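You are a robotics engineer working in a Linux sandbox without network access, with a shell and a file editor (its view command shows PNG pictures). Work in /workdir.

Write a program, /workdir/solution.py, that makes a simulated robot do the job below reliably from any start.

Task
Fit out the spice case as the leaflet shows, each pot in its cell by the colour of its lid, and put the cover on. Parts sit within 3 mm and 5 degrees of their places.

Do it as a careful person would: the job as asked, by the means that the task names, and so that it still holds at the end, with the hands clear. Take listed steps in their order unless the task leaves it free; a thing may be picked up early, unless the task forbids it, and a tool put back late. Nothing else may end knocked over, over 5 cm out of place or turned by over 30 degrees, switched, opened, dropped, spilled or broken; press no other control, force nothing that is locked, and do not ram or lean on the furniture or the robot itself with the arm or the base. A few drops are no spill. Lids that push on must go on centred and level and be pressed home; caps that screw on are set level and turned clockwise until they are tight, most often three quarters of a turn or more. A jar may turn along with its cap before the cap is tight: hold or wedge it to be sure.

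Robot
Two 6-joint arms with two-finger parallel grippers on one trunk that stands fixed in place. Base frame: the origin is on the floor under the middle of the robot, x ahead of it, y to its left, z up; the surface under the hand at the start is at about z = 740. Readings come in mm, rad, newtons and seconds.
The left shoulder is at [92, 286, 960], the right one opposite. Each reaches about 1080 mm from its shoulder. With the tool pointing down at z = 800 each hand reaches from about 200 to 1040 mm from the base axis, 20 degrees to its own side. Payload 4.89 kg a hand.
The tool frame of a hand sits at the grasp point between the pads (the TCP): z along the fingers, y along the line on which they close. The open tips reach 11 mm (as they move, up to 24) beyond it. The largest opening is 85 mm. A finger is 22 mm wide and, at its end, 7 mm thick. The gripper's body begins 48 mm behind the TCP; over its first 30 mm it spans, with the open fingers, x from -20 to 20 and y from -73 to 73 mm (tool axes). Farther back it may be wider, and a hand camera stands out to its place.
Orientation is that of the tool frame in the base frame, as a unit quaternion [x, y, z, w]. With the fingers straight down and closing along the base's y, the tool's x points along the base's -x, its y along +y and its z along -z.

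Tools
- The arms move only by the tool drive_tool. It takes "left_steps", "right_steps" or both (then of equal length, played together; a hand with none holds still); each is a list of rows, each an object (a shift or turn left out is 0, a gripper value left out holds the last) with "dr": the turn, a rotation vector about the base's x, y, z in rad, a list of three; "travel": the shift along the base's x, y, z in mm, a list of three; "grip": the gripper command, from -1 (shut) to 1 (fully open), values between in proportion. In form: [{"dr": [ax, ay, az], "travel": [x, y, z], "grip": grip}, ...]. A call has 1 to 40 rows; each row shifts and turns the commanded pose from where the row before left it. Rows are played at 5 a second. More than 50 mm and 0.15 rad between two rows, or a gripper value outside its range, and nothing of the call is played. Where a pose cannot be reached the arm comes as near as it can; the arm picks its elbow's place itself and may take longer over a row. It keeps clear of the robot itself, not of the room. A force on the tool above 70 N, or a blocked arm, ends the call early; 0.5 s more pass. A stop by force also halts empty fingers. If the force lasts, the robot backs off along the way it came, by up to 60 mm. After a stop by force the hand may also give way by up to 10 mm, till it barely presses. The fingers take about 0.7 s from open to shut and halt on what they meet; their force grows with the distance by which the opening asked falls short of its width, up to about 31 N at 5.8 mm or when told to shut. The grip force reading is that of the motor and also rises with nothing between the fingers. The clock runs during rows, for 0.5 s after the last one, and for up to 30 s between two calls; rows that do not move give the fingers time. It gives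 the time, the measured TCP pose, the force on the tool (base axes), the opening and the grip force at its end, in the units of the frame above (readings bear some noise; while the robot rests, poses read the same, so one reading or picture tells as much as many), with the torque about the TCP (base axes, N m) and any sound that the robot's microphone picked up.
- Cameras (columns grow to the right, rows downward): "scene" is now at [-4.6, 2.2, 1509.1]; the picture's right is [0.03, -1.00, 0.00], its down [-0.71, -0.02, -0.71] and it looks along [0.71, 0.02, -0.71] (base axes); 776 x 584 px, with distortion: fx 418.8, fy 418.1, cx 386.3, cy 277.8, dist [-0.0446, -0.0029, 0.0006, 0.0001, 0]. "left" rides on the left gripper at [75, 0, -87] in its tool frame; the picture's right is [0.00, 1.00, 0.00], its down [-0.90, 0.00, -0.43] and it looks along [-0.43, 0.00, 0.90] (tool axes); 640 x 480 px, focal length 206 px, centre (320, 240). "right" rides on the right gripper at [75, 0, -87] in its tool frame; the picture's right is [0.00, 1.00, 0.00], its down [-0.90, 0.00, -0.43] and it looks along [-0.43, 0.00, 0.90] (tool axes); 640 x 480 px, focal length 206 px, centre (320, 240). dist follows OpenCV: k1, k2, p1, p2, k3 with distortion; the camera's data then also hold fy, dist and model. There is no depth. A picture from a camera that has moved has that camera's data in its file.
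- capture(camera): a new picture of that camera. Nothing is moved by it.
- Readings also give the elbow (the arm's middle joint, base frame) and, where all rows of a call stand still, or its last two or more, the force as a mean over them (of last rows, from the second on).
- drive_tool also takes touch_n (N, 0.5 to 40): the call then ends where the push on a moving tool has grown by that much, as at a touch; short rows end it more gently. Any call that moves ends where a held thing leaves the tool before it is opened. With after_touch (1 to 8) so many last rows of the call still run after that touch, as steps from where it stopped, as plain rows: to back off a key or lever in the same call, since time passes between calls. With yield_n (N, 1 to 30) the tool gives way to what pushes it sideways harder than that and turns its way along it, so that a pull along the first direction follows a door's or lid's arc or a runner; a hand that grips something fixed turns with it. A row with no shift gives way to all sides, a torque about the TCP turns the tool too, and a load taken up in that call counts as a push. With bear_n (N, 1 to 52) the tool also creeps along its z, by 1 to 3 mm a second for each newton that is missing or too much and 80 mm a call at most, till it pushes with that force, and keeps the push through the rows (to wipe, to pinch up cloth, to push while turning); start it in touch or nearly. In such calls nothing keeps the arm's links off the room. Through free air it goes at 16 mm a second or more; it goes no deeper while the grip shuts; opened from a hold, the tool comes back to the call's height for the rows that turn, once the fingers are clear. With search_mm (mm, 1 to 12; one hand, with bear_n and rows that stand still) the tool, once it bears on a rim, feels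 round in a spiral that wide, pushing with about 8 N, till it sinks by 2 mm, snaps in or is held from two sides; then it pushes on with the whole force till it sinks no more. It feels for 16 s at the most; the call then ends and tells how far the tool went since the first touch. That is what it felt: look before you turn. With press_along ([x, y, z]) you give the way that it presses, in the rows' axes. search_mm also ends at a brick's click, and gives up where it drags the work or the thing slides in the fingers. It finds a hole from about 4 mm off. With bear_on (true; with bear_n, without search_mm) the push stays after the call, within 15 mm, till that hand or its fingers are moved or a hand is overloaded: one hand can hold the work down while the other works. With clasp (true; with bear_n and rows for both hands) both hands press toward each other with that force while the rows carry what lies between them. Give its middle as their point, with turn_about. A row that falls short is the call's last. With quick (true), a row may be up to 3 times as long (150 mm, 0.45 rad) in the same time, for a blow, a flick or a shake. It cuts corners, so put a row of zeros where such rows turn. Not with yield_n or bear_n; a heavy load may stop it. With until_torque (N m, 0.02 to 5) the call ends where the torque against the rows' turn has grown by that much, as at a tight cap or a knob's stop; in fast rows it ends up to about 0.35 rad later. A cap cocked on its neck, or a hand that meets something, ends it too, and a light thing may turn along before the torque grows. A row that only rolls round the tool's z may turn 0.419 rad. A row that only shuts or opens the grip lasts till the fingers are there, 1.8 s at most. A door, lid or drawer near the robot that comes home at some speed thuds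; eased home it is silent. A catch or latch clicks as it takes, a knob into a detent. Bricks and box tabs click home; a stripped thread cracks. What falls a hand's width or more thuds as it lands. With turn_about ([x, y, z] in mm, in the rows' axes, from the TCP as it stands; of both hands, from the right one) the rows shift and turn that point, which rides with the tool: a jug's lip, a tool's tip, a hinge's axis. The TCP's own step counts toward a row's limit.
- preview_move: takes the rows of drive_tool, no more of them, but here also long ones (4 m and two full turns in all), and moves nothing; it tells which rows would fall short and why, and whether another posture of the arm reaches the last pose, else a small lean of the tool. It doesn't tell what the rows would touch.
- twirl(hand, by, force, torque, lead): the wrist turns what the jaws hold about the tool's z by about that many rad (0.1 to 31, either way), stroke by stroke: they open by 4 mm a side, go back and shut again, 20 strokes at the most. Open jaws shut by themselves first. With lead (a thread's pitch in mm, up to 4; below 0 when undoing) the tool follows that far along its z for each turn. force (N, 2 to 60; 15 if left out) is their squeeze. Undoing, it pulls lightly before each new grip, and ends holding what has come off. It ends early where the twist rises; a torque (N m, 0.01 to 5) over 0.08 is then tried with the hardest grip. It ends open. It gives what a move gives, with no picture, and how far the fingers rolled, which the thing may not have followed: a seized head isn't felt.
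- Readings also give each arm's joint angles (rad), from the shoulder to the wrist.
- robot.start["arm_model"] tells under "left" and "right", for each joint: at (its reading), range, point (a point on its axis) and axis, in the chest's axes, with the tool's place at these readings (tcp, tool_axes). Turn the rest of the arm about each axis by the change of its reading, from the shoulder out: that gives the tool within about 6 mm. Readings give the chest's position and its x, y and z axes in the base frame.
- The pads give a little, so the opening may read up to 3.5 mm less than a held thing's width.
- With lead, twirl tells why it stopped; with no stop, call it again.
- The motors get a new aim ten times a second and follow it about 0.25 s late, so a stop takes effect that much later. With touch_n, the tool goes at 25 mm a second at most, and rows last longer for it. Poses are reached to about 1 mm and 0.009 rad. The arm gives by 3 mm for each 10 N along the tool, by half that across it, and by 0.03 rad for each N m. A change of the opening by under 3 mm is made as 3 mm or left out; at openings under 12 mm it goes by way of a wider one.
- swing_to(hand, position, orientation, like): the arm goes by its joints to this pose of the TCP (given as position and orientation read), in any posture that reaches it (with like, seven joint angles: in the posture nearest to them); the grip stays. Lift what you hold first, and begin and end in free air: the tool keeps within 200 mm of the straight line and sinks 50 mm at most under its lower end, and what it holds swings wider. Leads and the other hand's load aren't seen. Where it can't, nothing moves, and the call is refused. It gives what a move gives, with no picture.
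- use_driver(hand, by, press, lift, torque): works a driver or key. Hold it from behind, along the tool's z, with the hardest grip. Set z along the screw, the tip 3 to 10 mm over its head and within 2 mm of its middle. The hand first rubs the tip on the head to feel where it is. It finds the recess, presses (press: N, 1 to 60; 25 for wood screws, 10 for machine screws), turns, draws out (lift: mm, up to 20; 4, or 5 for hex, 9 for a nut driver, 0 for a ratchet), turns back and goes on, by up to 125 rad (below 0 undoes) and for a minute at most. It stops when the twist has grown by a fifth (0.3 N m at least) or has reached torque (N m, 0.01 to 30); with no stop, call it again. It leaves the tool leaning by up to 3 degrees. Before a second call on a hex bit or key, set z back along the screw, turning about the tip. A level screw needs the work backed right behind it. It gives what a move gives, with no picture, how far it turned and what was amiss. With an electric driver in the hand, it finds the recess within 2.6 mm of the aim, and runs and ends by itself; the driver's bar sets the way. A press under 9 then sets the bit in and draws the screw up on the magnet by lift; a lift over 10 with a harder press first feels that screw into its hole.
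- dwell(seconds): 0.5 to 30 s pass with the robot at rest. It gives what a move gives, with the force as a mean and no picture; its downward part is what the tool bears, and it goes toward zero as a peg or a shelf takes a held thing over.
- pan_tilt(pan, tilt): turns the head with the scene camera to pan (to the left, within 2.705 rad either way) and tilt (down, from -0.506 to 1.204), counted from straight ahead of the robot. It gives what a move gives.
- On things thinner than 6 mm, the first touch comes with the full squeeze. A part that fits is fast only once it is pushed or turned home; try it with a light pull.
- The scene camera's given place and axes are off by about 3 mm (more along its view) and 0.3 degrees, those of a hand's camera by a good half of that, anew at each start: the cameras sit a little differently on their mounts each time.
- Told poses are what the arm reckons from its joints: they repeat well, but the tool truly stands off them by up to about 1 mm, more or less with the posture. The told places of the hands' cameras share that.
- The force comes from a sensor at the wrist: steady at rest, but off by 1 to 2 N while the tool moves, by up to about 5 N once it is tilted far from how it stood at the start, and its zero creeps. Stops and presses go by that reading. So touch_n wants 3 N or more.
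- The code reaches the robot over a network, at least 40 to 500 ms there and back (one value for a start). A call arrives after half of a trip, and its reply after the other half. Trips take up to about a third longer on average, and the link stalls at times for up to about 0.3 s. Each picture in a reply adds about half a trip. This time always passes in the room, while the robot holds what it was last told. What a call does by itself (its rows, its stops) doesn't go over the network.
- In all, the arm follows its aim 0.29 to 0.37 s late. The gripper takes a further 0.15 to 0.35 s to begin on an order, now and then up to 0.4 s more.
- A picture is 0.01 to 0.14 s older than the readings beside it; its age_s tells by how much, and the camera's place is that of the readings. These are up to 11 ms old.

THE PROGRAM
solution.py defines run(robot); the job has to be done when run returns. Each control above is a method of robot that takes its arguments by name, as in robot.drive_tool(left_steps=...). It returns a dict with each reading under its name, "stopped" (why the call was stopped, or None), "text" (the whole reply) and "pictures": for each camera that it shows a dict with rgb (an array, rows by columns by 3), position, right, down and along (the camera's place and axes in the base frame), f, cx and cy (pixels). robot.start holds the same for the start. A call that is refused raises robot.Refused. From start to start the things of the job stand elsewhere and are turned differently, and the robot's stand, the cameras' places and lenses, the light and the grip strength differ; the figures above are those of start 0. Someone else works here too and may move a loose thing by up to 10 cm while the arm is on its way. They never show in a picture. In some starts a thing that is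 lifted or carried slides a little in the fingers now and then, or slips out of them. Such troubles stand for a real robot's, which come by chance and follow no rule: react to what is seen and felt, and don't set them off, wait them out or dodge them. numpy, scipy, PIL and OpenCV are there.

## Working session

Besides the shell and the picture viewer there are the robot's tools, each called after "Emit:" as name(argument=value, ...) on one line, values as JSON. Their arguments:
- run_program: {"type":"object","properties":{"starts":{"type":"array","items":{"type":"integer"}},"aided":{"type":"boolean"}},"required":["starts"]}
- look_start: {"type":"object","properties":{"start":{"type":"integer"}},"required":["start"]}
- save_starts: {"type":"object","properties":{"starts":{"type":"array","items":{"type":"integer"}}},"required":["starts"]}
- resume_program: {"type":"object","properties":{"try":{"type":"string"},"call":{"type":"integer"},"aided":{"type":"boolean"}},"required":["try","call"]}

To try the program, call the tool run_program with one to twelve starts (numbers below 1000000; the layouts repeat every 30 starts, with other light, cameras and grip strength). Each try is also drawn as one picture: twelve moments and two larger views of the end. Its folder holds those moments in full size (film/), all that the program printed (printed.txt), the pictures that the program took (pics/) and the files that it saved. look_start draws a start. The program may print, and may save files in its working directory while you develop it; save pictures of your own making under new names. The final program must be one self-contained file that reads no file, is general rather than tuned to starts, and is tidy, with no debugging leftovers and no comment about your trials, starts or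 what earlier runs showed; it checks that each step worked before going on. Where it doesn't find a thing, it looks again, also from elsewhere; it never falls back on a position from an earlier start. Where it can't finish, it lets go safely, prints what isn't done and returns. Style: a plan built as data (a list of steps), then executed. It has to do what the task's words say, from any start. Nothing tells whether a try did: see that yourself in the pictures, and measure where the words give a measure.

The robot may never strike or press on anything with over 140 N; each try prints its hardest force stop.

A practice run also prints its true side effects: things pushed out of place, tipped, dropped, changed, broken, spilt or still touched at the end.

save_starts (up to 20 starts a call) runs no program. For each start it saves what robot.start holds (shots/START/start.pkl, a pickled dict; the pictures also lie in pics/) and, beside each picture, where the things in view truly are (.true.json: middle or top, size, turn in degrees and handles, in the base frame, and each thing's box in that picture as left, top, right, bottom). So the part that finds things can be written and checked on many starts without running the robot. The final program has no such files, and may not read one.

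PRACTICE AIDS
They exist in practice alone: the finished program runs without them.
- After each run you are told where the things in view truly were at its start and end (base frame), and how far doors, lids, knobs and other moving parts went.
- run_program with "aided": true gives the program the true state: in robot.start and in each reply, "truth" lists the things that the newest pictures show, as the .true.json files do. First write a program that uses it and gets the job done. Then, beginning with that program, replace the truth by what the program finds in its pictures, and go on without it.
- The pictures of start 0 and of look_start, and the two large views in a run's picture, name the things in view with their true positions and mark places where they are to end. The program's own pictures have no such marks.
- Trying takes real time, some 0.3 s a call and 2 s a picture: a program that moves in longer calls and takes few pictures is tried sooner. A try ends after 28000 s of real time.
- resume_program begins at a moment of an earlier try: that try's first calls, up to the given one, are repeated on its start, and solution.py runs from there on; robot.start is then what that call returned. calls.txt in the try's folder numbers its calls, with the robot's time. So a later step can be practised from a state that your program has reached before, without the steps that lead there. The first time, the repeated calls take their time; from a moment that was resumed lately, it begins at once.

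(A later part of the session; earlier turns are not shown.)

```bash
cd /workdir && ls && wc -l src/*.py && cat build.sh && cat mk.py
```

```text
base_explore.py
build.sh
debug.py
ed.py
lg.sh
mk.py
mont.py
pics
runs
shots
show.py
solution.py
src
start0
stats.py
sum.py
t1.py
t10.py
t11.py
t12.py
t13.py
t14.py
t15.py
t16.py
t17.py
t18.py
t19.py
t2.py
t20.py
t21.py
t22.py
t23.py
t24.py
t25.py
t26.py
t27.py
t28.py
t29.py
t3.py
t30.py
t31.py
t32.py
t33.py
t34.py
t35.py
t36.py
t37.py
t38.py
t39.py
t4.py
t40.py
t41.py
t5.py
t6.py
t7.py
t8.py
t9.py
test.py
util.py
  460 src/1_parts.py
  352 src/2_vision.py
  203 src/3_arm.py
 1013 src/4_job.py
 2028 total
#!/bin/sh
cd /workdir; cat src/*.py > solution.py; [ "$1" = clean ] || cat debug.py >> solution.py; python3 -c "import runpy; runpy.run_path('solution.py')"
"""mk.py [test SEED ONLY] [resume run:start call] -> solution.py"""
import sys,os,pickle,base64,util,inspect
os.system('./build.sh'); a=sys.argv[1:]; out=''
if 'test' in a:
    i=a.index('test'); out+=open('test.py').read()+'_SEED=%s; _ONLY=%r\n'%(a[i+1],[x for x in a[i+2].split(',') if x!='all'])
if 'short' in a:
    out+='''
_ai=Arm.__init__
def _ai2(s,*a):
    _ai(s,*a); s.length-=%s
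Arm.__init__=_ai2
'''%a[a.index('short')+1]
if 'resume' in a:
    D=[]
    for x in a[a.index('resume')+1:]:
        r,c=x.rsplit(':',1); R=util.Run(r); c=int(c); D.append((R.L[c][2]['left_position']+R.L[c][2]['right_position'],R.L[0][2],R.L[c+1][3]))
    out+='\nimport base64,types\n_D=_pk.loads(base64.b64decode(%r))\n_MORE=%s\n'%(base64.b64encode(pickle.dumps(D)),a[a.index('steps')+1] if 'steps' in a else 99)+inspect.getsource(util.put_state)+'''
_ri=_Rec.__init__
def _ri2(s,r):
    global _ST
    _,_S0,_ST=min(_D,key=lambda d:norm(np.subtract(d[0],list(r.start['left_position'])+list(r.start['right_position']))))
    class X: pass
    x=X(); x.start={**_S0,**r.start,'pictures':_S0['pictures']}; x.Refused=r.Refused; _ri(s,x); s.r=r
_Rec.__init__=_ri2
_bi=Bench.__init__
def _bi2(s,*a):
    _bi(s,*a); put_state(types.SimpleNamespace(table_top=table_top),s,_ST); _S['bench']=s; _S['n0']=sum(p.fitted for p in s.parts)
    if '_T' in globals(): _T['done']|={id(p) for p in s.parts if p.pose is None or p.is_stray}
Bench.__init__=_bi2; Bench.find_case=lambda s:None
_st2=Bench.see_through
Bench.see_through=lambda s,step: sum(p.fitted for p in s.parts)<_S['n0']+_MORE and _st2(s,step)
'''
open('solution.py','a').write(out)
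```

```bash
cd /workdir && cat src/4_job.py | sed -n 1,520p
```

```text
# ---------------------------------------------------------------- the job

LEAFLET = (("red", "orange", "yellow", "green"),       # the lids from above, back row first
           ("teal", "blue", "purple", "pink"),
           ("brown", "black", "grey", "white"))
LEAFLET_FOOT = 90                                      # how far beyond the table's middle it stands


@dataclass
class Grip:
    """How the fingers take hold of one kind of part."""
    width: float                # between the fingers
    opening: float              # of the fingers as they come down
    tips: float                 # the height on the part that the fingertips reach down to
    turns: tuple                # the turns that leave it the same
    places: tuple               # where along it the fingers may take it after a fall
    tilts: tuple                # and how the hand may then be tilted

    def hand(self, x, turn, tilt):
        """The hand's pose in the part's frame."""
        pads = pose(x, 0, self.tips + 8 + abs(tilt) / 10, turn, tilt)
        return pads @ pose(z=fingertip(self.width) - 8)


@dataclass
class Handling(Grip):
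    """How one kind of part is gripped and brought home."""
    seatings: tuple             # the turns in which it may be put into the case
    easy_tilt: float            # the tilt for reach beyond which a change of hands is better
    most_tilt: float
    length: float               # half of it, where its ends have to meet the case
    entry: float                # how far over its seat it begins to engage
    clearance: float            # by how much it may be off there
    home: float                 # from how far over its seat nothing can stop it any more
    play: tuple                 # how far it may have shifted in the fingers
    slack: float = 3            # how far along it may lie from its place once it is in the case
    ledge: tuple = ()           # how far inward, back and up from its seat it is pressed level
    catches: tuple = ()         # heights over its seat at which it may catch, and if by its sides

    @property
    def pivot(self):
        return 0, 0, self.tips + 12


ALONG = (0, -20, 20, -40, 40, -60, 60, -75, 75, -95, 95)
DIVIDER = dict(width=8, opening=22, tips=14, places=ALONG, tilts=(0, -20, 20), clearance=0.5,
               home=6, play=(8, 0.4, 3, 0.003, 0.04, 0.005))
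HANDLING = {
    "long divider": Handling(
        turns=(0, 180), seatings=(0, 180), easy_tilt=20, most_tilt=35, length=105, entry=44,
        ledge=(0, 10, 36), catches=((44, True), (36, True), (28, False)), **DIVIDER),
    "short divider": Handling(
        turns=(0,), seatings=(0,), easy_tilt=17, most_tilt=30, length=81, entry=36,
        ledge=(11, -10, 36), catches=((36, True), (28, False), (18, False)), **DIVIDER),
    "pot": Handling(
        width=42, opening=56, tips=43, turns=tuple(range(0, 360, 15)), places=(0,),
        tilts=(0, -20, 20, -45, 45, 60), seatings=(45, 135, 225, 315), easy_tilt=10, most_tilt=25,
        length=0, entry=36, clearance=1.2, home=22, play=(4, 0.7, 3, 0.003, 0.01, 1e-4)),
    "tube": Handling(
        width=24, opening=36, tips=7, turns=(0, 180), places=ALONG, tilts=(0,), seatings=(0, 180),
        easy_tilt=10, most_tilt=35, length=75, entry=14, clearance=1.0, home=5,
        play=(10, 1, 3, 1e-4, 0.03, 0.01), slack=7, ledge=(0, 0, 0)),
    "cover": Handling(
        width=28, opening=50, tips=52, turns=(0, 180), places=(0,), tilts=(0,), seatings=(0, 180),
        easy_tilt=10, most_tilt=20, length=110, entry=8, clearance=0.7, home=2.5,
        play=(3, 1, 3, 0.01, 0.03, 0.05)),
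}
# Further grips after a fall, each with the frame that it is given in and the attitude in which
# the thing is then laid on the table.
LYING_GRIPS = {
    "lying pot": (
        (Grip(42, 55, 8, (0, 180), (0, -19, 19), (0, -25, 25, -45, 45)), pose(), pose()),
        (Grip(66, 79, 8, (90, 270), (0,), (0,)), pose(), pose())),
    "flat divider": (
        (Grip(36, 48, -10, (0, 180), ALONG, (0,)), pose(), pose()),
        (Grip(36, 46, 1.5, (0, 180), ALONG, (0,)), pose(), pose()),
        (Grip(8, 22, 18, (0, 180), ALONG, (0,)), pose(0, 18, 4, roll=90), pose(z=15, roll=-55))),
}


@dataclass
class Step:
    part: str
    place: np.ndarray           # in the case's frame


def build_plan():
    """The leaflet's steps in their order."""
    plan = [Step("long divider", pose(0, y, FLOOR)) for y in LONG_SLOTS]
    plan += [Step("short divider", pose(x, 18.75, FLOOR, 90)) for x in SHORT_SLOTS]
    plan += [Step(colour + " pot", pose(x, y, FLOOR))
             for y, row in zip(CELL_ROWS, LEAFLET) for x, colour in zip(CELL_COLUMNS, row)]
    return plan + [Step("tube", pose(0, TUBE_ROW, CRADLE)), Step("cover", pose(0, 0, RIM))]


@dataclass
class Carry:
    """One way to take a thing from where it is to a place."""
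    arm: Arm
    width: float
    opening: float
    pick: np.ndarray            # the hand's pose in the thing's frame
    hold: np.ndarray            # the same once the fingers have squared it up
    turn: float = 0.0           # which of its like turns that frame is given
    seating: float = 0.0        # the turn in which it is put down
    cost: float = 0.0
    attitude: np.ndarray = None     # how the thing is laid down, if this is no grip from its top
    spot: np.ndarray = None         # where it is laid, if it cannot be righted from this grip


def at_height(matrix, z):
    return shifted(matrix, z=z - matrix[2, 3])


def backed_off(hand, way):
    """A hand's pose raised so that its fingers slide along what is between them."""
    across = hand[:3, 1]
    return shifted(hand, *way * unit((0, 0, 1) - across[2] * across))


def hover_over(thing):
    return max(HOVER, thing.pose[2, 3] + 95)


class Bench:
    """The robot, and what it knows of the things on the table."""

    def __init__(self, robot, plan):
        self.robot = robot
        readings = dict(robot.start)
        self.arms = [Arm(robot, side, readings) for side in ("left", "right")]
        shapes = {shape.kind: shape for shape in (
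            long_divider_shape(), short_divider_shape(), tube_shape(), cover_shape())}
        shapes.update({colour + " pot": pot_shape(colour) for colour in LID_COLOURS})
        self.shapes, self.case = shapes, Thing("case", case_shape())
        self.parts = [Thing(step.part, shapes[step.part]) for step in plan]
        head = robot.start["pictures"]["scene"]
        eye, along = np.asarray(head["position"]), np.asarray(head["along"])
        self.table = table_top(eye + along * (TABLE - eye[2]) / along[2], 300, 800, 0)
        self.head_mount = np.zeros(6)
        self.overview = []                    # the views of the last survey
        self.vacated = []                     # where the held thing could be put back

    @property
    def things(self):
        return [thing for thing in [self.case] + self.parts if thing.pose is not None]

    @property
    def far_limit(self):
        return self.table.pose[0, 3] + LEAFLET_FOOT

    def take_over(self, arm):
        """Give one arm the room over the table."""
        for other in self.arms:
            if other is not arm:
                other.park()

    def look(self, arm=None):
        """A new view from a hand, or from the head."""
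        camera = arm.side if arm else "scene"
        picture = self.robot.capture(camera=camera)["pictures"][camera]
        if not arm:
            return View(picture, self.table, self.head_mount)
        view = View(picture, self.table, arm.mount, arm.opening)
        arm.note_camera(view.told)
        return view

    def look_from(self, arm, hand, opening=None):
        self.take_over(arm)
        arm.travel(hand, opening)
        return self.look(arm)

    def look_round(self, arm, hand):
        """Views of what is beneath a hand's pose from three sides."""
        heading = arm.posture(hand)[0]
        return [self.look_from(arm, pose(*hand[:3, 3], heading + turn), 85)
                for turn in (-105, 0, 105)]

    def nearest_arm(self, place):
        return min(self.arms, key=lambda arm: norm(arm.shoulder - place[:3, 3]))

    # ------------------------------------------------------------ finding things

    def find_case(self):
        """Find table and case, and learn from the case how each camera truly sits."""
        self.take_over(None)
        scene = self.look()
        self.table = find_table(scene, self.table.pose[:2, 3]) or self.table
        middle = self.table.pose[:2, 3]
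        score, guess = search([scene], self.case.shape, TABLE, middle, 600, step=4)[0]
        if score < 0.15:
            raise Trouble("the case is not in sight")
        self.case.inspected = False
        for arm in sorted(self.arms, key=lambda arm: norm(arm.shoulder - guess[:3, 3])):
            high = pose(*guess[:2, 3], HOVER + 70, arm.posture(guess)[0], -12)
            views = [self.look_from(arm, high, 85)]
            views += self.look_round(arm, at_height(high, HOVER - 12))
            if not self.case.inspected:
                self.face_case(views, guess)
            self.case.pose = at_height(self.case.pose, TABLE)
            fit(views, self.case, reaches=(14, 8, 8, 5, 3, 2, 2, 2), calibrate=True)
            if min(fit([view], self.case, play=[1e-4] * 6, reaches=(2,)) for view in views) < 0.6:
                arm.mount[:] = 0
                raise Trouble("the views of the case do not agree")
            guess = self.case.pose
        rough = Thing("case", self.case.shape, self.case.pose)
        if fit([scene], rough, reaches=(8, 5, 3, 2)) > 0.4:
            error = (self.case.pose - rough.pose)[:3, 3]
            self.head_mount[:3] += error @ scene.camera[:3, :3]

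    def face_case(self, views, guess):
        """Settle which side of the case is its front, by its proportions and its slots."""
        place = search(views, self.case.shape, TABLE, guess[:2, 3], 130, step=2)[0][1]
        ranking = []
        for turn in (0, 90, 180, 270):
            self.case.pose = place @ pose(yaw=turn)
            support = fit(views[:1], self.case, reaches=(8, 5, 3, 2))
            ranking.append((slot_darkness(views, self.case.pose) + support, self.case.pose))
        ranking = best_first(ranking)
        if ranking[0][0] < ranking[1][0] + 0.05:
            raise Trouble("it is not clear which side of the case is its front")
        self.case.pose, self.case.inspected = ranking[0][1], True

    def is_covered(self, below=CLEAR - 25):
        """Whether the cover is over the case; by default, so low that their edges run together."""
        return any(part.name == "cover" and part.covers(self.case.pose[:3, 3])
                   and part.pose[2, 3] < below for part in self.things)

    def track_case(self, *views):
        """Bring the case, and what sits in it, up to date with new views."""
        if self.is_covered():
            return True
        case, before = self.case, self.case.pose
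        fitted = [part for part in self.parts if part.fitted]
        dividers = [part for part in fitted
                    if "divider" in part.name and not self.is_covered(np.inf)]

        def attempt(start):
            case.move_to(at_height(start, TABLE), fitted)
            start, hiding = case.pose, [thing for thing in self.things if thing not in dividers]
            support = fit(views, case, hiding[1:], (3, 3, 0.3, 1e-4, 1e-4, 0.02), riders=dividers)
            found = case.pose
            case.move_to(start, dividers)
            return support, found

        support, found = attempt(before)
        if support < 0.7:
            yaws = yaw_of(before) + np.arange(-40, 41, 2.0)
            guess = search(views, case.shape, TABLE, before[:2, 3], 140, yaws, 2)[0][1]
            support, found = max((support, found), attempt(guess), key=lambda pair: pair[0])
        case.move_to(found if support > 0.5 else before, fitted)
        return support > 0.5

    def survey(self, shift):
        """Look over the whole table with all cameras and find every part that is still loose."""
        x, y = self.table.pose[:2, 3]
        views = []
        for arm, (back, out) in product(self.arms, ((250, 130), (80, 320), (250, 430))):
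            aside = np.sign(arm.shoulder[1]) * out + shift
            hand = pose(x - back - abs(shift) / 3, y + aside, TABLE + 290, pitch=-8)
            views.append(self.look_from(arm, hand, 85))
        self.take_over(None)
        self.overview = views + [self.look()]
        if not self.track_case(*views):
            raise Trouble("the case is not where it was")
        loose = [part for part in self.parts if not part.fitted]
        plain = [part for part in loose if not part.misses and not part.is_stray]
        for part in loose:
            part.lose()
            part.shape, part.inspected = self.shapes[part.name], False
        self.pick_out(plain, 0.25)
        self.pick_out(plain, 0.2)
        for part in sorted(loose, key=plain.__contains__):
            if part.pose is None:
                self.seek(part)
        self.pick_out(loose, 0.1)

    def pick_out(self, parts, least):
        """Find in the overview those of some parts that stand upright and show with some merit."""
        def way_gone(part, seen):
            return np.inf if part.last_seen is None else norm((seen.pose - part.last_seen)[:3, 3])

        def claimant(seen):
            alike = [part for part in parts if part.pose is None and part.shape is seen.shape]
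            return min(alike, key=lambda part: way_gone(part, seen), default=None)

        missing, found = [part for part in parts if part.pose is None], []
        searches = [(shape, self.table.pose, 680, 2 * count + 1, None)
                    for shape, count in Counter(part.shape for part in missing).items()]
        searches += [(part.shape, part.last_seen, 2, 1, [yaw_of(part.last_seen)])
                     for part in missing if part.last_seen is not None]
        for shape, centre, radius, count, yaws in searches:
            for merit, seen in sightings(self.overview, shape, centre[:2, 3], radius, count,
                                         self.things, step=3, reach=3, yaws=yaws):
                unmoved = way_gone(claimant(seen), seen) < 6
                if merit + 0.12 * unmoved > least:
                    found.append((merit + unmoved, seen))
        for _, seen in best_first(found):
            if claimant(seen) and self.has_room(seen, self.things):
                claimant(seen).pose = seen.pose

    def strays(self, views, part, centre, radius, count, step, reach):
        """Where and how a missing part may lie, by some views; each sighting with its merit."""
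        others = self.things
        alike = [other for other in others[1:] if other.shape.tone is part.shape.tone]
        views, shape = [view.without(alike) for view in views], self.shapes[part.name].stray
        found = stray_sightings(views, shape, centre[:2, 3], radius, count, others, step, reach)
        return [(merit, seen) for merit, seen in found
                if merit > 0.1 and self.has_room(seen, others)]

    def hunches(self, part):
        """Places that are worth a close look for a missing part, the likeliest first."""
        if part.last_seen is not None:
            yield part.last_seen
        for centre, radius in (part.last_seen, 200), (self.table.pose, 680):
            if centre is not None:
                for _, seen in self.strays(self.overview, part, centre, radius, 5, 4, 3):
                    yield seen.pose

    def seek(self, part):
        """Find a part that may lie anyhow, by looking closely wherever it might be."""
        part.lose()
        visited, found = [], [(0.2, None)]
        for place in self.hunches(part):
            while len(visited) < 6 and all(apart(place, other) > 50 for other in visited):
                visited.append(place)
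                over = pose(min(place[0, 3], self.table.pose[0, 3]), place[1, 3], HOVER + 35)
                views = self.look_round(self.nearest_arm(place), over)
                for merit, seen in self.strays(views, part, place, 110, 3, 2.5, 5)[:1]:
                    if apart(seen.pose, place) <= 50:
                        found = best_first(found + [(merit, seen)])
                    place = seen.pose
            if found[0][0] > 0.27:
                break
        if found[0][1]:
            self.adopt(part, found[0][1])

    def adopt(self, part, seen):
        """Take a sighting for a part; what nearly stands as usual, or lies flat, does so."""
        stray, plain = seen.shape, self.shapes[part.name]
        part.shape, part.pose, part.inspected = stray, seen.pose, True
        rests = [(plain, stray.standing, level) for level in plain.levels] + [(stray, pose(), 0)]
        for shape, frame, level in () if self.case.covers(seen.pose[:3, 3]) else rests:
            place = pose(z=TABLE + level, yaw=yaw_of(seen.pose @ frame)) @ inv(frame)
            x, y, _ = apply(seen.pose, stray.pivot) - apply(place, stray.pivot)
            resting = Thing(part.name, stray, shifted(place, x, y))
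            if (slant_of(seen.pose @ frame) < (12 if plain.period else 22)
                    and np.abs(resting.spine - seen.spine)[:, 2].max() < 5):
                part.shape, part.pose, part.inspected = shape, resting.pose @ frame, shape is stray
                return

    def has_room(self, thing, others):
        """Whether a thing can be where it is seen: over the table, not afloat, clear of others."""
        borne = thing.pose[2, 3] < TABLE + 32 or any(o.covers(thing.spine).any() for o in others)
        return (borne and self.table.covers(thing.pose[:3, 3])
                and not any(overlap(thing, other) for other in others))

    def confirm(self, views, thing):
        """Measure a loose thing in close views; look round it if it is no longer there."""
        shape, others = thing.shape, [other for other in self.things if other is not thing]
        near = yaw_of(thing.pose) + np.arange(-6, 7, 1.5) if shape.period else None
        rounds = (12 * len(views), len(views), 1, near), (140, 4, 2, None)
        if thing.is_stray:
            play, rounds = (*(3 - 2.5 * np.abs(thing.pose[2, :3])), 0.02, 0.02, 0.02), ()
            if fit(views, thing, others, play, (6, 3, 2, 2), shape.pivot) > 0.35:
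                return
        levels = sorted(np.add(TABLE, shape.levels), key=lambda z: abs(z - thing.pose[2, 3]))
        for radius, count, step, yaws in rounds:
            for merit, seen in sightings(views, shape, thing.pose[:2, 3], radius, count, others,
                                         step, 8, yaws, levels[:len(views)]):
                unmoved = norm((seen.pose - thing.pose)[:3, 3]) < 3
                if merit + 0.06 * unmoved > 0.16 and self.has_room(seen, others):
                    turn = yaw_of(seen.pose) - yaw_of(thing.pose)
                    thing.pose = seen.pose @ pose(yaw=wrap(turn, shape.period or 1e-6) - turn)
                    return
        thing.misses += (thing.pose,)
        thing.lose()
        raise Trouble(f"the {thing.name} is not where it was")

    def inspect(self, thing):
        """See from the side how high a long thing lies, which way up, and which way round."""
        arm = self.nearest_arm(thing.pose)
        heading = arm.posture(thing.pose)[0]
        yaw = heading + wrap(yaw_of(thing.pose) + 90 - heading, 180)
        over = pose(*thing.pose[:2, 3], hover_over(thing), yaw)
        tilt = pose(pitch=0 if arm.reaches(over) else -15)
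        views = [self.look_from(arm, over @ pose(-50) @ tilt)]
        for back in (0, -140):
            views.append(self.look_from(arm, over @ pose(-back) @ tilt))
            self.confirm(views, thing)
            turned_round = Thing(thing.name, thing.shape, thing.pose @ pose(yaw=180))
            upside_down, verdict = thing.as_stray(180), 1
            if "divider" in thing.name:
                if evidence(views, thing, (upside_down, thing.as_stray()), self.things) > 0.5:
                    return self.adopt(thing, upside_down)
            if thing.name == "short divider":
                verdict = evidence(views, thing, (thing, turned_round), self.things)
            if abs(verdict) > 0.5:
                thing.pose, thing.inspected = (thing if verdict > 0 else turned_round).pose, True
                return None
        thing.misses += (thing.pose,)
        raise Trouble("the ends of a short divider cannot be told apart")

    # ------------------------------------------------------------ choosing how

    def seen_through(self, points):
        """The share of some points behind which a view of the survey shows the bare table."""
        return np.max([bare_table(view.colours(points)) * view.shows(points)
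                       for view in self.overview], 0).mean()

    def has_way(self, thing, shift, margin):
        """Whether the room that a thing would newly take up after a shift is free."""
        points = apply(thing.pose, thing.shape.footprint) + shift
        fresh = points[~thing.covers(points, (8, 3))]
        return not len(fresh) or (
            all(other.distance(fresh).min() > margin for other in self.things if other is not thing)
            and (fresh[:, 2].min() > TABLE + 55 or self.seen_through(fresh) > 0.9))

    def room(self, hand, opening, thing):
        """The least gap between a hand at a pose and all things but one."""
        points = apply(hand, hand_points(opening))
        return min([other.distance(points).min() for other in self.things
                    if other is not thing and apart(other.pose, hand) < 320], default=50)

    def allows(self, arm, hand, opening, thing):
        """Whether an arm can come down to a pose, clear of the things, the table and, where
        the hand is tilted, the leaflet on the far half of the table."""
        camera, wrist = apply(hand, [(-95, 0, 75), (0, 0, 150)])
        return (camera[2] > TABLE + 30 and wrist[0] < max(hand[0, 3] + 30, self.far_limit)
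                and arm.reaches(hand) and arm.reaches(shifted(hand, z=30), 2)
                and apply(hand, hand_points(opening))[:, 2].min() > TABLE
                and self.room(hand, opening, thing) > 1)

    def ledge(self, how, goal):
        """Where, near its place, a part can rest on the case without catching anywhere."""
        place, (inward, back, up) = inv(self.case.pose) @ goal, how.ledge or (0, 0, 0)
        return self.case.pose @ shifted(place, -np.copysign(inward, place[0, 3] - 1), back, up)

    def plan_carry(self, arm, thing, start, goal, seatings):
        """The plainest grip with which an arm can take a thing at start and put it at goal."""
        how = HANDLING[thing.shape.kind]
        flips = (0, 180) if len(how.turns) == 1 else (0,)
        leans = (0, -4, 4, -8, 8) if "divider" in thing.name else (0,)

        def strain(hand, part):
            raised = shifted(hand, z=CLEAR - part[2, 3])
            if not (arm.reaches(hand) and arm.reaches(raised)):
                return np.inf
            _, spare, twist = arm.posture(raised)
            return (twist / 100) ** 2 + ramp(spare, 20, 0)

        best, least, stops = None, np.inf, (goal, self.ledge(how, goal))
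        tilts = sorted(range(-how.most_tilt, how.most_tilt + 1, 5), key=abs)
        for tilt, flip in product(tilts, flips):
            tilt_cost = max(tilt, -1.08 * tilt)       # with the camera low, it sees less
            if least < tilt_cost:
                break
            hold = how.hand(0, flip, tilt)
            put_cost, seating = min(
                (max(strain(at @ pose(yaw=turn) @ hold, at) for at in stops), turn)
                for turn in seatings)
            for turn, lean in product(how.turns, leans) if put_cost < np.inf else ():
                pick = pose(z=5, roll=lean) @ pose(z=-5) @ hold
                hand = start @ pose(yaw=turn) @ pick
                cost = tilt_cost + 4 * abs(lean) + put_cost + strain(hand, start)
                if cost < least:
                    gap = self.room(hand, how.opening, thing)
                    cost += 12 * ramp(gap, 14, 0) ** 2
                    if gap > 1.5 + 2 * len(thing.misses) and cost < least:
                        best = Carry(arm, how.width, how.opening, pick, hold, turn, seating, cost)
                        least = cost
        return best

    def best_carry(self, thing, start, goal, seatings):
        ways = [self.plan_carry(arm, thing, start, goal, seatings) for arm in self.arms]
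        return min(filter(None, ways), key=lambda way: way.cost, default=None)

    def free_spots(self, thing):
        """Places on the bare table, in easy reach of both arms, where a thing can stand."""
        step = 4
        grid = square_grid(self.table.pose[:2, 3], 700, step)
        ground = np.dstack([grid, np.full(grid.shape[:2], TABLE + 10)])
        planes = [view.level(grid, TABLE) for view in self.overview]
        bare = np.max([bare_table(cv2.blur(rgb, (2, 2))) * seen for rgb, seen in planes], 0) > 0.5
        bare &= self.table.covers(ground, -25) & (grid[..., 0] < self.far_limit)
        for other in self.things:
            bare &= ~other.covers(ground, 3)
        room = step * cv2.distanceTransform(np.uint8(bare), cv2.DIST_L2, 5)
        farthest = np.max([norm(grid - arm.shoulder[:2], axis=-1) for arm in self.arms], 0)
        extent, is_round, spots = thing.shape.extent, thing.shape.kind == "pot", []
        for yaw in (0,) if is_round else range(0, 180, 15):
            ground_plan = np.abs(square_grid((0, 0), norm(extent), step) @ pose(yaw=yaw)[:2, :2])
            gap = cv2.erode(room, np.uint8((ground_plan <= extent).all(-1)))
            gap = np.minimum(gap, room - 20)
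            merit = np.where(gap > 6, np.minimum(gap, 35) - 0.3 * np.maximum(farthest - 850, 0)
                             - 0.02 * norm(grid - self.case.pose[:2, 3], axis=-1), -np.inf)
            for _ in range(8 if is_round else 2):
                peak = np.unravel_index(merit.argmax(), merit.shape)
                if merit[peak] > -50:
                    spots.append((merit[peak], pose(*grid[peak], TABLE, yaw)))
                merit[norm(grid - grid[peak], axis=-1) < 40] = -np.inf
        return [spot for _, spot in best_first(spots)]

    def plan_relay(self, thing, goal, limit):
        """A carry to a spot from which the other arm takes the thing on more easily."""
        how = HANDLING[thing.shape.kind]
        for spot in self.free_spots(thing)[:8]:
            first = self.best_carry(thing, thing.pose, spot, how.turns)
            second = self.best_carry(thing, spot, goal, how.seatings)
            if first and second and first.arm is not second.arm and second.cost < limit:
                return first, spot
        return None

    # ------------------------------------------------------------ handling things

    def pick_up(self, thing, carry):
        """Grip a thing and lift it clear.  Returns False if it turns out to have been moved."""
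        arm = carry.arm
        expected = thing.pose = thing.pose @ pose(yaw=carry.turn)
        over = at_height(expected @ carry.pick, hover_over(thing))
```

```bash
cd /workdir && cat src/4_job.py | sed -n 520,1013p
```

```text
        over = at_height(expected @ carry.pick, hover_over(thing))
        self.confirm([self.look_from(arm, over, carry.opening)], thing)
        hand = thing.pose @ carry.pick
        if (apart(expected, thing.pose) > 8 or norm(turn_between(expected, thing.pose)) > 0.15
                or not arm.reaches(hand, 2)):
            thing.inspected = False
            return False
        poised = backed_off(hand, max(32, over[2, 3] - 25 - hand[2, 3]))
        arm.move(poised, pace=SLOW)
        thing.misses += (hand,)
        try:
            arm.grasp(hand, carry.width)
        except Trouble:
            arm.move(poised, pace=SLOW)
            raise
        thing.misses = ()
        self.vacated = [thing.pose] if thing.pose[2, 3] < TABLE + RACK - 3 else []
        off = (inv(thing.pose) @ arm.hand - carry.pick)[:3, 3] * (1 - np.abs(carry.hold[:3, 1]))
        arm.hold(thing, arm.hand @ inv(shifted(carry.hold, *off)))
        return True

    def way_up(self, thing):
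        """The shifts that raise a thing to the height of travel.  From the table's edge it is
        drawn in as soon as there is room."""
        foot, shift = apply(thing.pose, thing.shape.footprint), np.zeros(3)
        inward = np.array([(9, 0, 0), (7, 7, 0), (7, -7, 0)])
        for rise in np.linspace(0, CLEAR - thing.pose[2, 3], 10)[1:]:
            shift = np.array([*shift[:2], rise])
            yield shift
            while shift[0] < 70 and not self.table.covers(foot + shift - (55, 0, 0)).all():
                steps = [step for step in inward if self.has_way(thing, shift + 1.6 * step, 5)]
                if not steps:
                    break
                shift = shift + steps[0]
                yield shift

    def bring_over(self, arm, goal):
        """Carry the held thing over a place; long things turn only on the robot's side of it."""
        if arm.held.pose[2, 3] < CLEAR - 10:
            arm.move(*(shifted(arm.aim, *shift) for shift in self.way_up(arm.held)), pace=SLOW)
        target = at_height(goal, CLEAR) @ inv(arm.grip)
        waypoints = [target]
        if arm.held.shape.extent[0] > 50 and apart(arm.aim, target) > 50:
            limit = self.case.pose[0, 3] - 30
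            waypoints[:0] = [shifted(end, x=min(limit - end[0, 3], 0)) for end in (arm.aim, target)]
        arm.move(*waypoints, pace=STEADY, settle=2)

    def measure_held(self, arm, view, squared=False):
        """See how a thing sits in the fingers; unless just squared, it may have slid or swung."""
        thing, how = arm.held, HANDLING[arm.held.shape.kind]
        taken = arm.hand @ arm.first_grip

        def attempt(start, play, doubt):
            thing.pose = start
            foot = [Thing("foot", pot_foot_shape(), start)] if thing.shape.kind == "pot" else []
            support = fit([view], thing, (), play, (12, 6, 3, 2, 2), how.pivot, foot)
            return support - doubt - 0.15 * (thing.pose[2, 3] > taken[2, 3] + 2.5), thing.pose

        ranking = [attempt(taken, np.multiply(how.play, (1, 1, 0.1, 1, 0.1, 1)), 0)]
        if not squared and ranking[0][0] < 0.9:
            for slide, swing in product((0, 5, 10, 15, 20), (0, -7, 7)):
                start = turned(shifted(taken, z=-slide), how.pivot, pitch=swing)
                ranking.append(attempt(start, how.play, 0.1 + 0.005 * abs(swing)))
        support, place = max(ranking, key=lambda pair: pair[0])
        if support > 0.35:
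            arm.grip = inv(arm.hand) @ place
        thing.pose = arm.hand @ arm.grip
        if support <= 0.35:
            raise Trouble(f"the {thing.name} does not sit in the fingers as it should")

    def measure_swing(self, arm):
        """By how much the held thing has swung in the fingers since it was last measured."""
        held = arm.held
        probe = Thing(held.name, held.shape, held.pose)
        fit([self.look(arm)], probe, (), (1e-4, 0.3, 1e-4, 1e-4, 0.1, 0.003), (6, 3, 2),
            HANDLING[held.shape.kind].pivot)
        return np.degrees(turn_between(held.pose, probe.pose) @ held.pose[:3, 1])

    def allow_for_slide(self, arm, top):
        """A held thing that touches down higher than the top beneath it has slid by that much."""
        if arm.held.pose[2, 3] > top + 2.5:
            arm.hold(arm.held, at_height(arm.held.pose, top))

    def square_up(self, arm, ledge):
        """Press a long thing on the case, so that it sits level and at a known height."""
        thing = arm.held
        arm.move(at_height(ledge, CLEAR - 20) @ inv(arm.grip), pace=SLOW)
        if not arm.move(shifted(ledge, z=-9 - arm.sag) @ inv(arm.grip), pace=CREEP, touch=9):
            raise Trouble(f"the {thing.name} did not meet the case")
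        slope = np.degrees(np.arcsin(thing.pose[2, 0]))
        level = turned(thing.pose, HANDLING[thing.shape.kind].pivot, pitch=slope)
        arm.hold(thing, at_height(level, ledge[2, 3]))
        arm.move(shifted(ledge, z=16) @ inv(arm.grip), pace=SLOW, settle=1)

    def line_up(self, arm, target):
        """Bring the held thing to a pose, making up for what the arm falls short by."""
        how = HANDLING[arm.held.shape.kind]
        wanted = target @ inv(arm.grip)
        arm.move(wanted, pace=CREEP, settle=3)
        for tolerance in how.clearance * np.array([0.5, 0.5, 0.6, 0.7, 0.8, 1.0]):
            miss = inv(target) @ arm.held.pose
            askew = abs(miss[1, 0]) * how.length > 2 * tolerance
            if np.abs(miss[:2, 3]).max() < tolerance and not askew:
                break
            x, y = 0.5 * (target - arm.held.pose)[:2, 3]
            step = np.array([x, y, 0, 0, 0, -0.5 * miss[1, 0] * askew])
            aim = nudge(step, wanted[:3, 3]) @ arm.aim
            arm.move(shifted(aim, z=2), aim, pace=CREEP, settle=3)

    def feel_in(self, arm, goal):
        """Lower a divider a little past each edge that can catch it.  A caught end pushes back
        or swings up.  Returns that end (1 or -1; 0 for none) and whether its side was caught."""
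        free_force, free_moment = arm.force, arm.moment
        for height, sideways in HANDLING[arm.held.shape.kind].catches:
            drop = arm.held.pose[2, 3] - (goal[2, 3] + height - 5)
            stopped = arm.move(shifted(arm.aim, z=-drop), pace=CREEP, touch=14, settle=4)
            tipping = (arm.moment - free_moment) @ goal[:3, 1]
            swing = self.measure_swing(arm) if arm.held.name == "long divider" else 0
            if stopped or (arm.force - free_force)[2] + 10 * abs(tipping) > 3 or abs(swing) > 1.3:
                return (1 if 10 * tipping + swing < 0 else -1), sideways
        return 0, False

    def lower(self, arm, goal):
        """Lower the held thing till it rests on something; returns its height over the goal."""
        drop = arm.held.pose[2, 3] - goal[2, 3] + arm.sag + 6
        arm.move(shifted(arm.aim, z=-drop), pace=CREEP, touch=6)
        return arm.held.pose[2, 3] - goal[2, 3]

    def let_go(self, arm):
        width = arm.opening
        arm.held = None
        arm.set_opening(width + 9)
        free = backed_off(arm.aim, 30)
        arm.move(free, at_height(free, max(HOVER, free[2, 3] + 10)), pace=SLOW, settle=1)

    def set_down(self, arm, spot):
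        thing = arm.held
        self.bring_over(arm, spot)
        if not thing.is_stray:
            with suppress(Trouble):
                self.measure_held(arm, self.look(arm))
        arm.move(at_height(spot, CLEAR - 5) @ inv(arm.grip), pace=SLOW)
        blocked = arm.move(shifted(spot, z=8) @ inv(arm.grip), pace=5, touch=4)
        if blocked or self.lower(arm, spot) > 5:
            raise Trouble(f"something is in the way where the {thing.name} was to stand")
        self.let_go(arm)

    def sight(self, arm, squared=False):
        """Measure the held thing and the case in one picture; tells if the case has kept still."""
        if self.is_covered():
            return True
        view, before = self.look(arm), self.case.pose
        self.measure_held(arm, view, squared)
        if not self.track_case(view):
            raise Trouble("the case is not where it was")
        return apart(before, self.case.pose) < 6

    def come_down(self, arm, place):
        """Bring the held thing to just over its place, both measured anew; returns that place."""
        how = HANDLING[arm.held.shape.kind]
        for _ in range(5):
            self.bring_over(arm, self.case.pose @ place)
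            if not self.sight(arm):
                continue
            goal = self.case.pose @ place
            if how.ledge:
                self.square_up(arm, self.ledge(how, goal))
            else:
                arm.move(at_height(goal, CLEAR - 10) @ inv(arm.grip), pace=SLOW)
            if arm.move(shifted(goal, z=how.entry + 8) @ inv(arm.grip), pace=5, touch=4):
                self.allow_for_slide(arm, goal[2, 3] + how.entry)
            elif self.sight(arm, squared=bool(how.ledge)):
                return self.case.pose @ place
        raise Trouble(f"the {arm.held.name} does not come down to its place")

    def slot_in(self, arm, place):
        """Work a divider into its slots, aiming each new try away from what caught the last."""
        how = HANDLING[arm.held.shape.kind]
        along, aside = 0.0, {-1: 0.0, 1: 0.0}
        sidesteps = {end: cycle((0.7, -0.7, 1.4, -1.4, 0)) for end in aside}
        for _ in range(9):
            goal = self.come_down(arm, place)
            twist = np.degrees((aside[1] - aside[-1]) / (2 * how.length))
            self.line_up(arm, goal @ pose(along, (aside[1] + aside[-1]) / 2, how.entry + 3, twist))
            end, sideways = self.feel_in(arm, goal)
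            if sideways:
                aside[end] = next(sidesteps[end])
            elif end:
                along -= 0.6 * end
            elif self.lower(arm, goal) < 2:
                return
        raise Trouble(f"the {arm.held.name} does not go home")

    def set_in(self, arm, place):
        """Set the held thing into its place, trying a little to each side if it catches."""
        thing, how = arm.held, HANDLING[arm.held.shape.kind]
        for shift in (0, 0), (0, 0), (0, 1), (0, -1), (1, 0), (-1, 0):
            goal = self.come_down(arm, place)
            self.line_up(arm, goal @ pose(*1.5 * how.clearance * np.array(shift), how.entry + 3))
            if self.lower(arm, goal) < 2:
                return
            self.allow_for_slide(arm, goal[2, 3] + how.entry)
            self.sight(arm)
            if thing.pose[2, 3] - goal[2, 3] < how.home:
                return
        raise Trouble(f"the {thing.name} does not go home")

    def check_seat(self, arm, thing, place):
        """Whether a thing is seen in its place in the case, from here or from another side."""
        how, heading = HANDLING[thing.shape.kind], arm.posture(arm.aim)[0]
        for turn in (None, 0, 90, -90):
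            if turn is not None:
                arm.travel(pose(*arm.aim[:3, 3], heading + turn), 85)
            view = self.look(arm)
            self.track_case(view)
            goal = thing.pose = self.case.pose @ place
            support = fit([view], thing, self.things, (how.slack, 3, 1.5, 0.01, 0.02, 0.02),
                          (2 * how.slack - 1, how.slack, 3, 2, 2))
            seen, thing.pose = thing.pose, goal
            if (support > 0.4 and apart(seen, goal) < 3 and norm(turn_between(goal, seen)) < 0.08
                    and -6 < (seen - goal)[2, 3] < min(how.home, 6)):
                return True
        return False

    def put_in(self, arm, place):
        """Bring the held thing home and let go; take it again if it is not seen to sit there."""
        thing, how = arm.held, HANDLING[arm.held.shape.kind]
        insert = self.slot_in if how.catches else self.set_in
        for last in (False, True):
            insert(arm, place)
            hand = arm.aim
            self.let_go(arm)
            thing.fitted = True
            if self.check_seat(arm, thing, place):
                return
            if last:
                print(f"The {thing.name} was felt to go home, but no picture bears that out.")
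                return
            arm.travel(at_height(hand, arm.aim[2, 3]), how.width + 9)
            arm.grasp(hand, how.width)
            arm.hold(thing, thing.pose)

    def landings(self, arm):
        """Places where an arm can set down what it holds, each turned as suits the arm best."""
        def strain(place):
            hand = place @ inv(arm.grip)
            return (arm.posture(hand)[2] / 100) ** 2 + 3 * hand[0, 2]

        thing = arm.held
        turns = range(0, 360, 15 if thing.shape.kind == "pot" else 180)
        for spot in self.vacated + self.free_spots(thing):
            places = [spot @ pose(yaw=turn) for turn in turns]
            places = [place for place in places
                      if self.allows(arm, place @ inv(arm.grip), arm.opening + 9, thing)]
            if places:
                yield min(places, key=strain)

    def free_hands(self):
        """Set down whatever is still held, and take both hands out of the way."""
        for arm in self.arms:
            for place in islice(self.landings(arm), 6) if arm.held else ():
                with suppress(Trouble):
                    self.set_down(arm, place)
                if not arm.held:
                    break
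            if arm.held:
                raise Trouble(f"there is no room to set the {arm.held.name} down")
        self.take_over(None)

    # ------------------------------------------------------------ what has fallen

    def grips_on(self, thing, place):
        """Every grip that an arm can get on a stray thing at a place."""
        grips = [(HANDLING[self.shapes[thing.name].kind], thing.shape.standing, None)]
        grips += LYING_GRIPS.get(thing.shape.kind, ())
        for (grip, frame, attitude), arm in product(grips, self.arms):
            turns = {*grip.turns, grip.turns[0] + 180}
            for x, turn, tilt in product(grip.places, turns, grip.tilts):
                pick = frame @ grip.hand(x, turn, tilt)
                hand = place @ pick
                if (abs(x) < thing.shape.extent[0] and slant_of(hand) < 50
                        and self.allows(arm, hand, grip.opening, thing)):
                    cost = (slant_of(hand) / 15 + 10 * abs(hand[2, 1]) + abs(tilt) / 10
                            + abs(x) / 30 + grip.tips / 8 + (arm.posture(hand)[2] / 80) ** 2
                            - min(self.room(hand, grip.opening, thing), 8)
                            - 12 * self.seen_through(apply(hand, tip_points(grip.opening)))
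                            + sum(20 * ramp(apart(hand, miss), 35, 0) for miss in thing.misses))
                    yield Carry(arm, grip.width, grip.opening, pick, pick,
                                cost=cost, attitude=attitude)

    @staticmethod
    def can_right(thing, carry):
        """Whether a thing can be turned upright from a grip, if need be with the other hand."""
        top_inward = carry.pick[1, 1] * np.sign(carry.arm.shoulder[1]) < -0.5
        return carry.attitude is None or ("divider" in thing.name and top_inward)

    def hand_over(self, giver):
        """Pass a divider that is held by its edges to the other hand, which takes its faces."""
        taker, thing = next(arm for arm in self.arms if arm is not giver), giver.held
        how, side = HANDLING[thing.name], np.sign(giver.shoulder[1])
        meeting = pose(self.table.pose[0, 3] - 190, 0, TABLE + 150, roll=-45 * side)
        giver.move(at_height(giver.aim, meeting[2, 3]), meeting, pace=STEADY, settle=2)
        held_at = inv(giver.grip)[0, 3]
        upright = thing.pose @ thing.shape.standing
        hand = upright @ how.hand(held_at - np.copysign(60, held_at), 90 + 90 * side, 0)
        taker.travel(hand @ pose(z=60), how.opening + 6)
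        try:
            taker.grasp(hand, how.width)
        except Trouble:
            taker.move(hand @ pose(z=60), taker.home)
            raise
        giver.held = None
        taker.hold(thing, thing.pose)
        giver.set_opening(56)
        giver.move(giver.aim @ pose(z=60), pace=SLOW)
        giver.park()
        return taker

    def plan_rescue(self, thing):
        """The best grip from which a stray thing is righted, or laid where that can be done."""
        @cache
        def suits(index):
            return any(self.can_right(thing, way) for way in self.grips_on(thing, spots[index]))

        spots = [spot @ pose(yaw=turn) for spot in self.free_spots(thing) for turn in (0, 180)]
        for carry in sorted(self.grips_on(thing, thing.pose),
                            key=lambda way: way.cost - 15 * self.can_right(thing, way)):
            if self.can_right(thing, carry):
                return carry
            for index, spot in enumerate(spots):
                carry.spot = spot @ carry.attitude
                hand = carry.spot @ carry.pick
                if self.allows(carry.arm, hand, carry.opening, thing) and suits(index):
                    return carry
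        return None

    def drags(self, thing):
        """The ways in which a stray thing can be drawn along under the shut fingers."""
        body = max(thing.shape.solids, key=lambda solid: solid.half[0])
        middle, yaw = apply(thing.pose, body.middle), yaw_of(thing.pose)
        top = middle[2] + body.half[1:] @ np.abs(thing.pose[2, 1:3])
        hands = [pose(*middle[:2], top, pitch=lean) @ pose(z=fingertip(0), yaw=yaw + turn)
                 for lean, turn in product((0, -12), (0, 90, 180, 270))]
        holds = sorted(product(self.arms, hands),
                       key=lambda pair: abs(pair[0].posture(pair[1])[2]) + 10 * slant_of(pair[1]))
        for length, turn in sorted(product((25, 45, 70, 110, 190), range(0, 360, 45)),
                                   key=lambda way: way[0] * (2.5 if way[1] % 180 else 1)):
            shift = pose(yaw=yaw + turn)[:3, 0] * length
            stages = [shift * share for share in np.linspace(0, 1, 3 + length // 40)]
            if (self.table.covers(middle + shift, -30)
                    and all(self.has_way(thing, stage, -1) for stage in stages)):
                for arm, hand in holds:
                    if all(self.allows(arm, shifted(hand, *stage), 0, thing) for stage in stages):
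                        yield arm, hand, shift
                        break

    def plan_drag(self, thing, legs):
        """The first of so many drags that bring a stray thing to where it can be gripped."""
        start = thing.pose
        for arm, hand, shift in self.drags(thing):
            thing.pose = end = shifted(start, *shift - 10 * unit(shift))
            helps = self.plan_drag(thing, legs - 1) if legs > 1 else any(self.grips_on(thing, end))
            thing.pose = start
            if helps:
                return arm, hand, shift
        return None

    def drag(self, arm, hand, shift):
        self.take_over(arm)
        arm.travel(at_height(hand, max(HOVER, hand[2, 3] + 50)), 0)
        arm.move(shifted(hand, z=20), pace=SLOW)
        if arm.move(shifted(hand, z=-12), pace=CREEP, touch=4):
            arm.move(shifted(arm.aim, *shift), pace=4, bear_n=6)
        arm.move(shifted(arm.aim, z=50), pace=SLOW)

    def hindrance(self, thing):
        """A loose part that keeps the fingers from a stray thing."""
        near = [(thing.distance(other.spine).min(), other, other.pose) for other in self.things[1:]
                if not other.fitted and not other.is_stray]
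        try:
            for gap, other, _ in sorted(near, key=lambda entry: entry[0]):
                other.pose = None
                if gap < 90 and any(self.grips_on(thing, thing.pose)):
                    return other
        finally:
            for _, other, place in near:
                other.pose = place
        raise Trouble(f"the {thing.name} lies where the fingers cannot get at it")

    def move_aside(self, thing, stray):
        """Stand a part well away from a stray one."""
        if len(thing.shape.levels) > 1 and not thing.inspected:
            return self.inspect(thing)
        for spot in self.free_spots(thing):
            if not stray.covers(spot[:3, 3], 60 + thing.shape.extent[1]):
                carry = self.best_carry(thing, thing.pose, spot, HANDLING[thing.shape.kind].turns)
                if carry:
                    if self.pick_up(thing, carry):
                        self.set_down(carry.arm, spot @ pose(yaw=carry.seating))
                    return None
        raise Trouble(f"the {thing.name} cannot be moved out of the way")

    def stand_up(self, thing, carry):
        """Put a stray thing back on its foot, or first lay it where there is room to do so."""
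        arm = carry.arm
        with suppress(Trouble):
            self.pick_up(thing, carry)
        if not arm.held:
            return
        self.vacated = []
        arm.move(shifted(arm.aim, z=max(CLEAR + 10 - thing.spine[:, 2].min(), 15)), pace=SLOW)
        if carry.spot is not None:
            self.set_down(arm, carry.spot)
            return
        if carry.attitude is not None:
            arm = self.hand_over(arm)
        upright = thing.pose @ thing.shape.standing
        thing.shape = self.shapes[thing.name]
        arm.hold(thing, upright @ pose(yaw=yaw_of(inv(upright) @ arm.hand)))
        self.free_hands()

    def recover(self, stray):
        """Do the next thing that helps a stray part to its foot."""
        if not stray.inspected:
            return self.seek(stray)
        stray.inspected = False
        if carry := self.plan_rescue(stray):
            return self.stand_up(stray, carry)
        if way := self.plan_drag(stray, 1) or self.plan_drag(stray, 2):
            return self.drag(*way)
        return self.move_aside(self.hindrance(stray), stray)

    # ------------------------------------------------------------ the steps

    def carry_out(self, step):
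        """Do one step of the plan, and see that it is done."""
        for _ in range(20):
            goal = self.case.pose @ step.place
            if any(part.fitted and part.name == step.part and apart(part.pose, goal) < 9
                   for part in self.parts):
                return
            loose = [part for part in self.things if part.name == step.part and not part.fitted]
            if not loose:
                raise Trouble(f"no {step.part} is in sight")
            thing = min(loose, key=lambda part: (not part.is_stray, part.pose[2, 3] > TABLE + 9,
                                                 part.pose[0, 3]))
            if len(thing.shape.levels) > 1 and not thing.inspected:
                self.inspect(thing)
            if thing.is_stray:
                self.recover(thing)
                continue
            how = HANDLING[thing.shape.kind]
            carry = self.best_carry(thing, thing.pose, goal, how.seatings)
            awkward = not carry or carry.cost > how.easy_tilt + 4.5
            relay = awkward and self.plan_relay(thing, goal, carry.cost - 4 if carry else np.inf)
            if relay:
                carry, spot = relay
                if self.pick_up(thing, carry):
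                    self.set_down(carry.arm, spot @ pose(yaw=carry.seating))
            elif not carry or len(thing.misses) > 1:      # get it out as after a fall
                stray = thing.as_stray()
                thing.shape, thing.pose, thing.inspected = stray.shape, stray.pose, True
            elif self.pick_up(thing, carry):
                self.put_in(carry.arm, step.place @ pose(yaw=carry.seating))
        raise Trouble(f"the {step.part} does not stay where it is seen")

    def see_through(self, step):
        """Carry a step out; after any trouble look over the table anew, from elsewhere."""
        for shift in (0, 20, -60, 60, -20, 90, -90, 40, -40, 10):
            try:
                if shift or not self.overview:
                    self.free_hands()
                    if not self.overview:
                        self.find_case()
                    self.survey(shift)
                self.carry_out(step)
                return True
            except Trouble as trouble:
                print(f"Trouble with the {step.part}: {trouble}.")
        return False


def run(robot):
    plan = build_plan()
    bench = Bench(robot, plan)
    undone = list(dropwhile(bench.see_through, plan))
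    try:
        bench.free_hands()
    except Trouble as trouble:
        print(f"The hands are not clear: {trouble}.")
    if undone:
        print("Not done:", ", ".join(step.part for step in undone))
    else:
        print("The case is fitted out and covered.")
```

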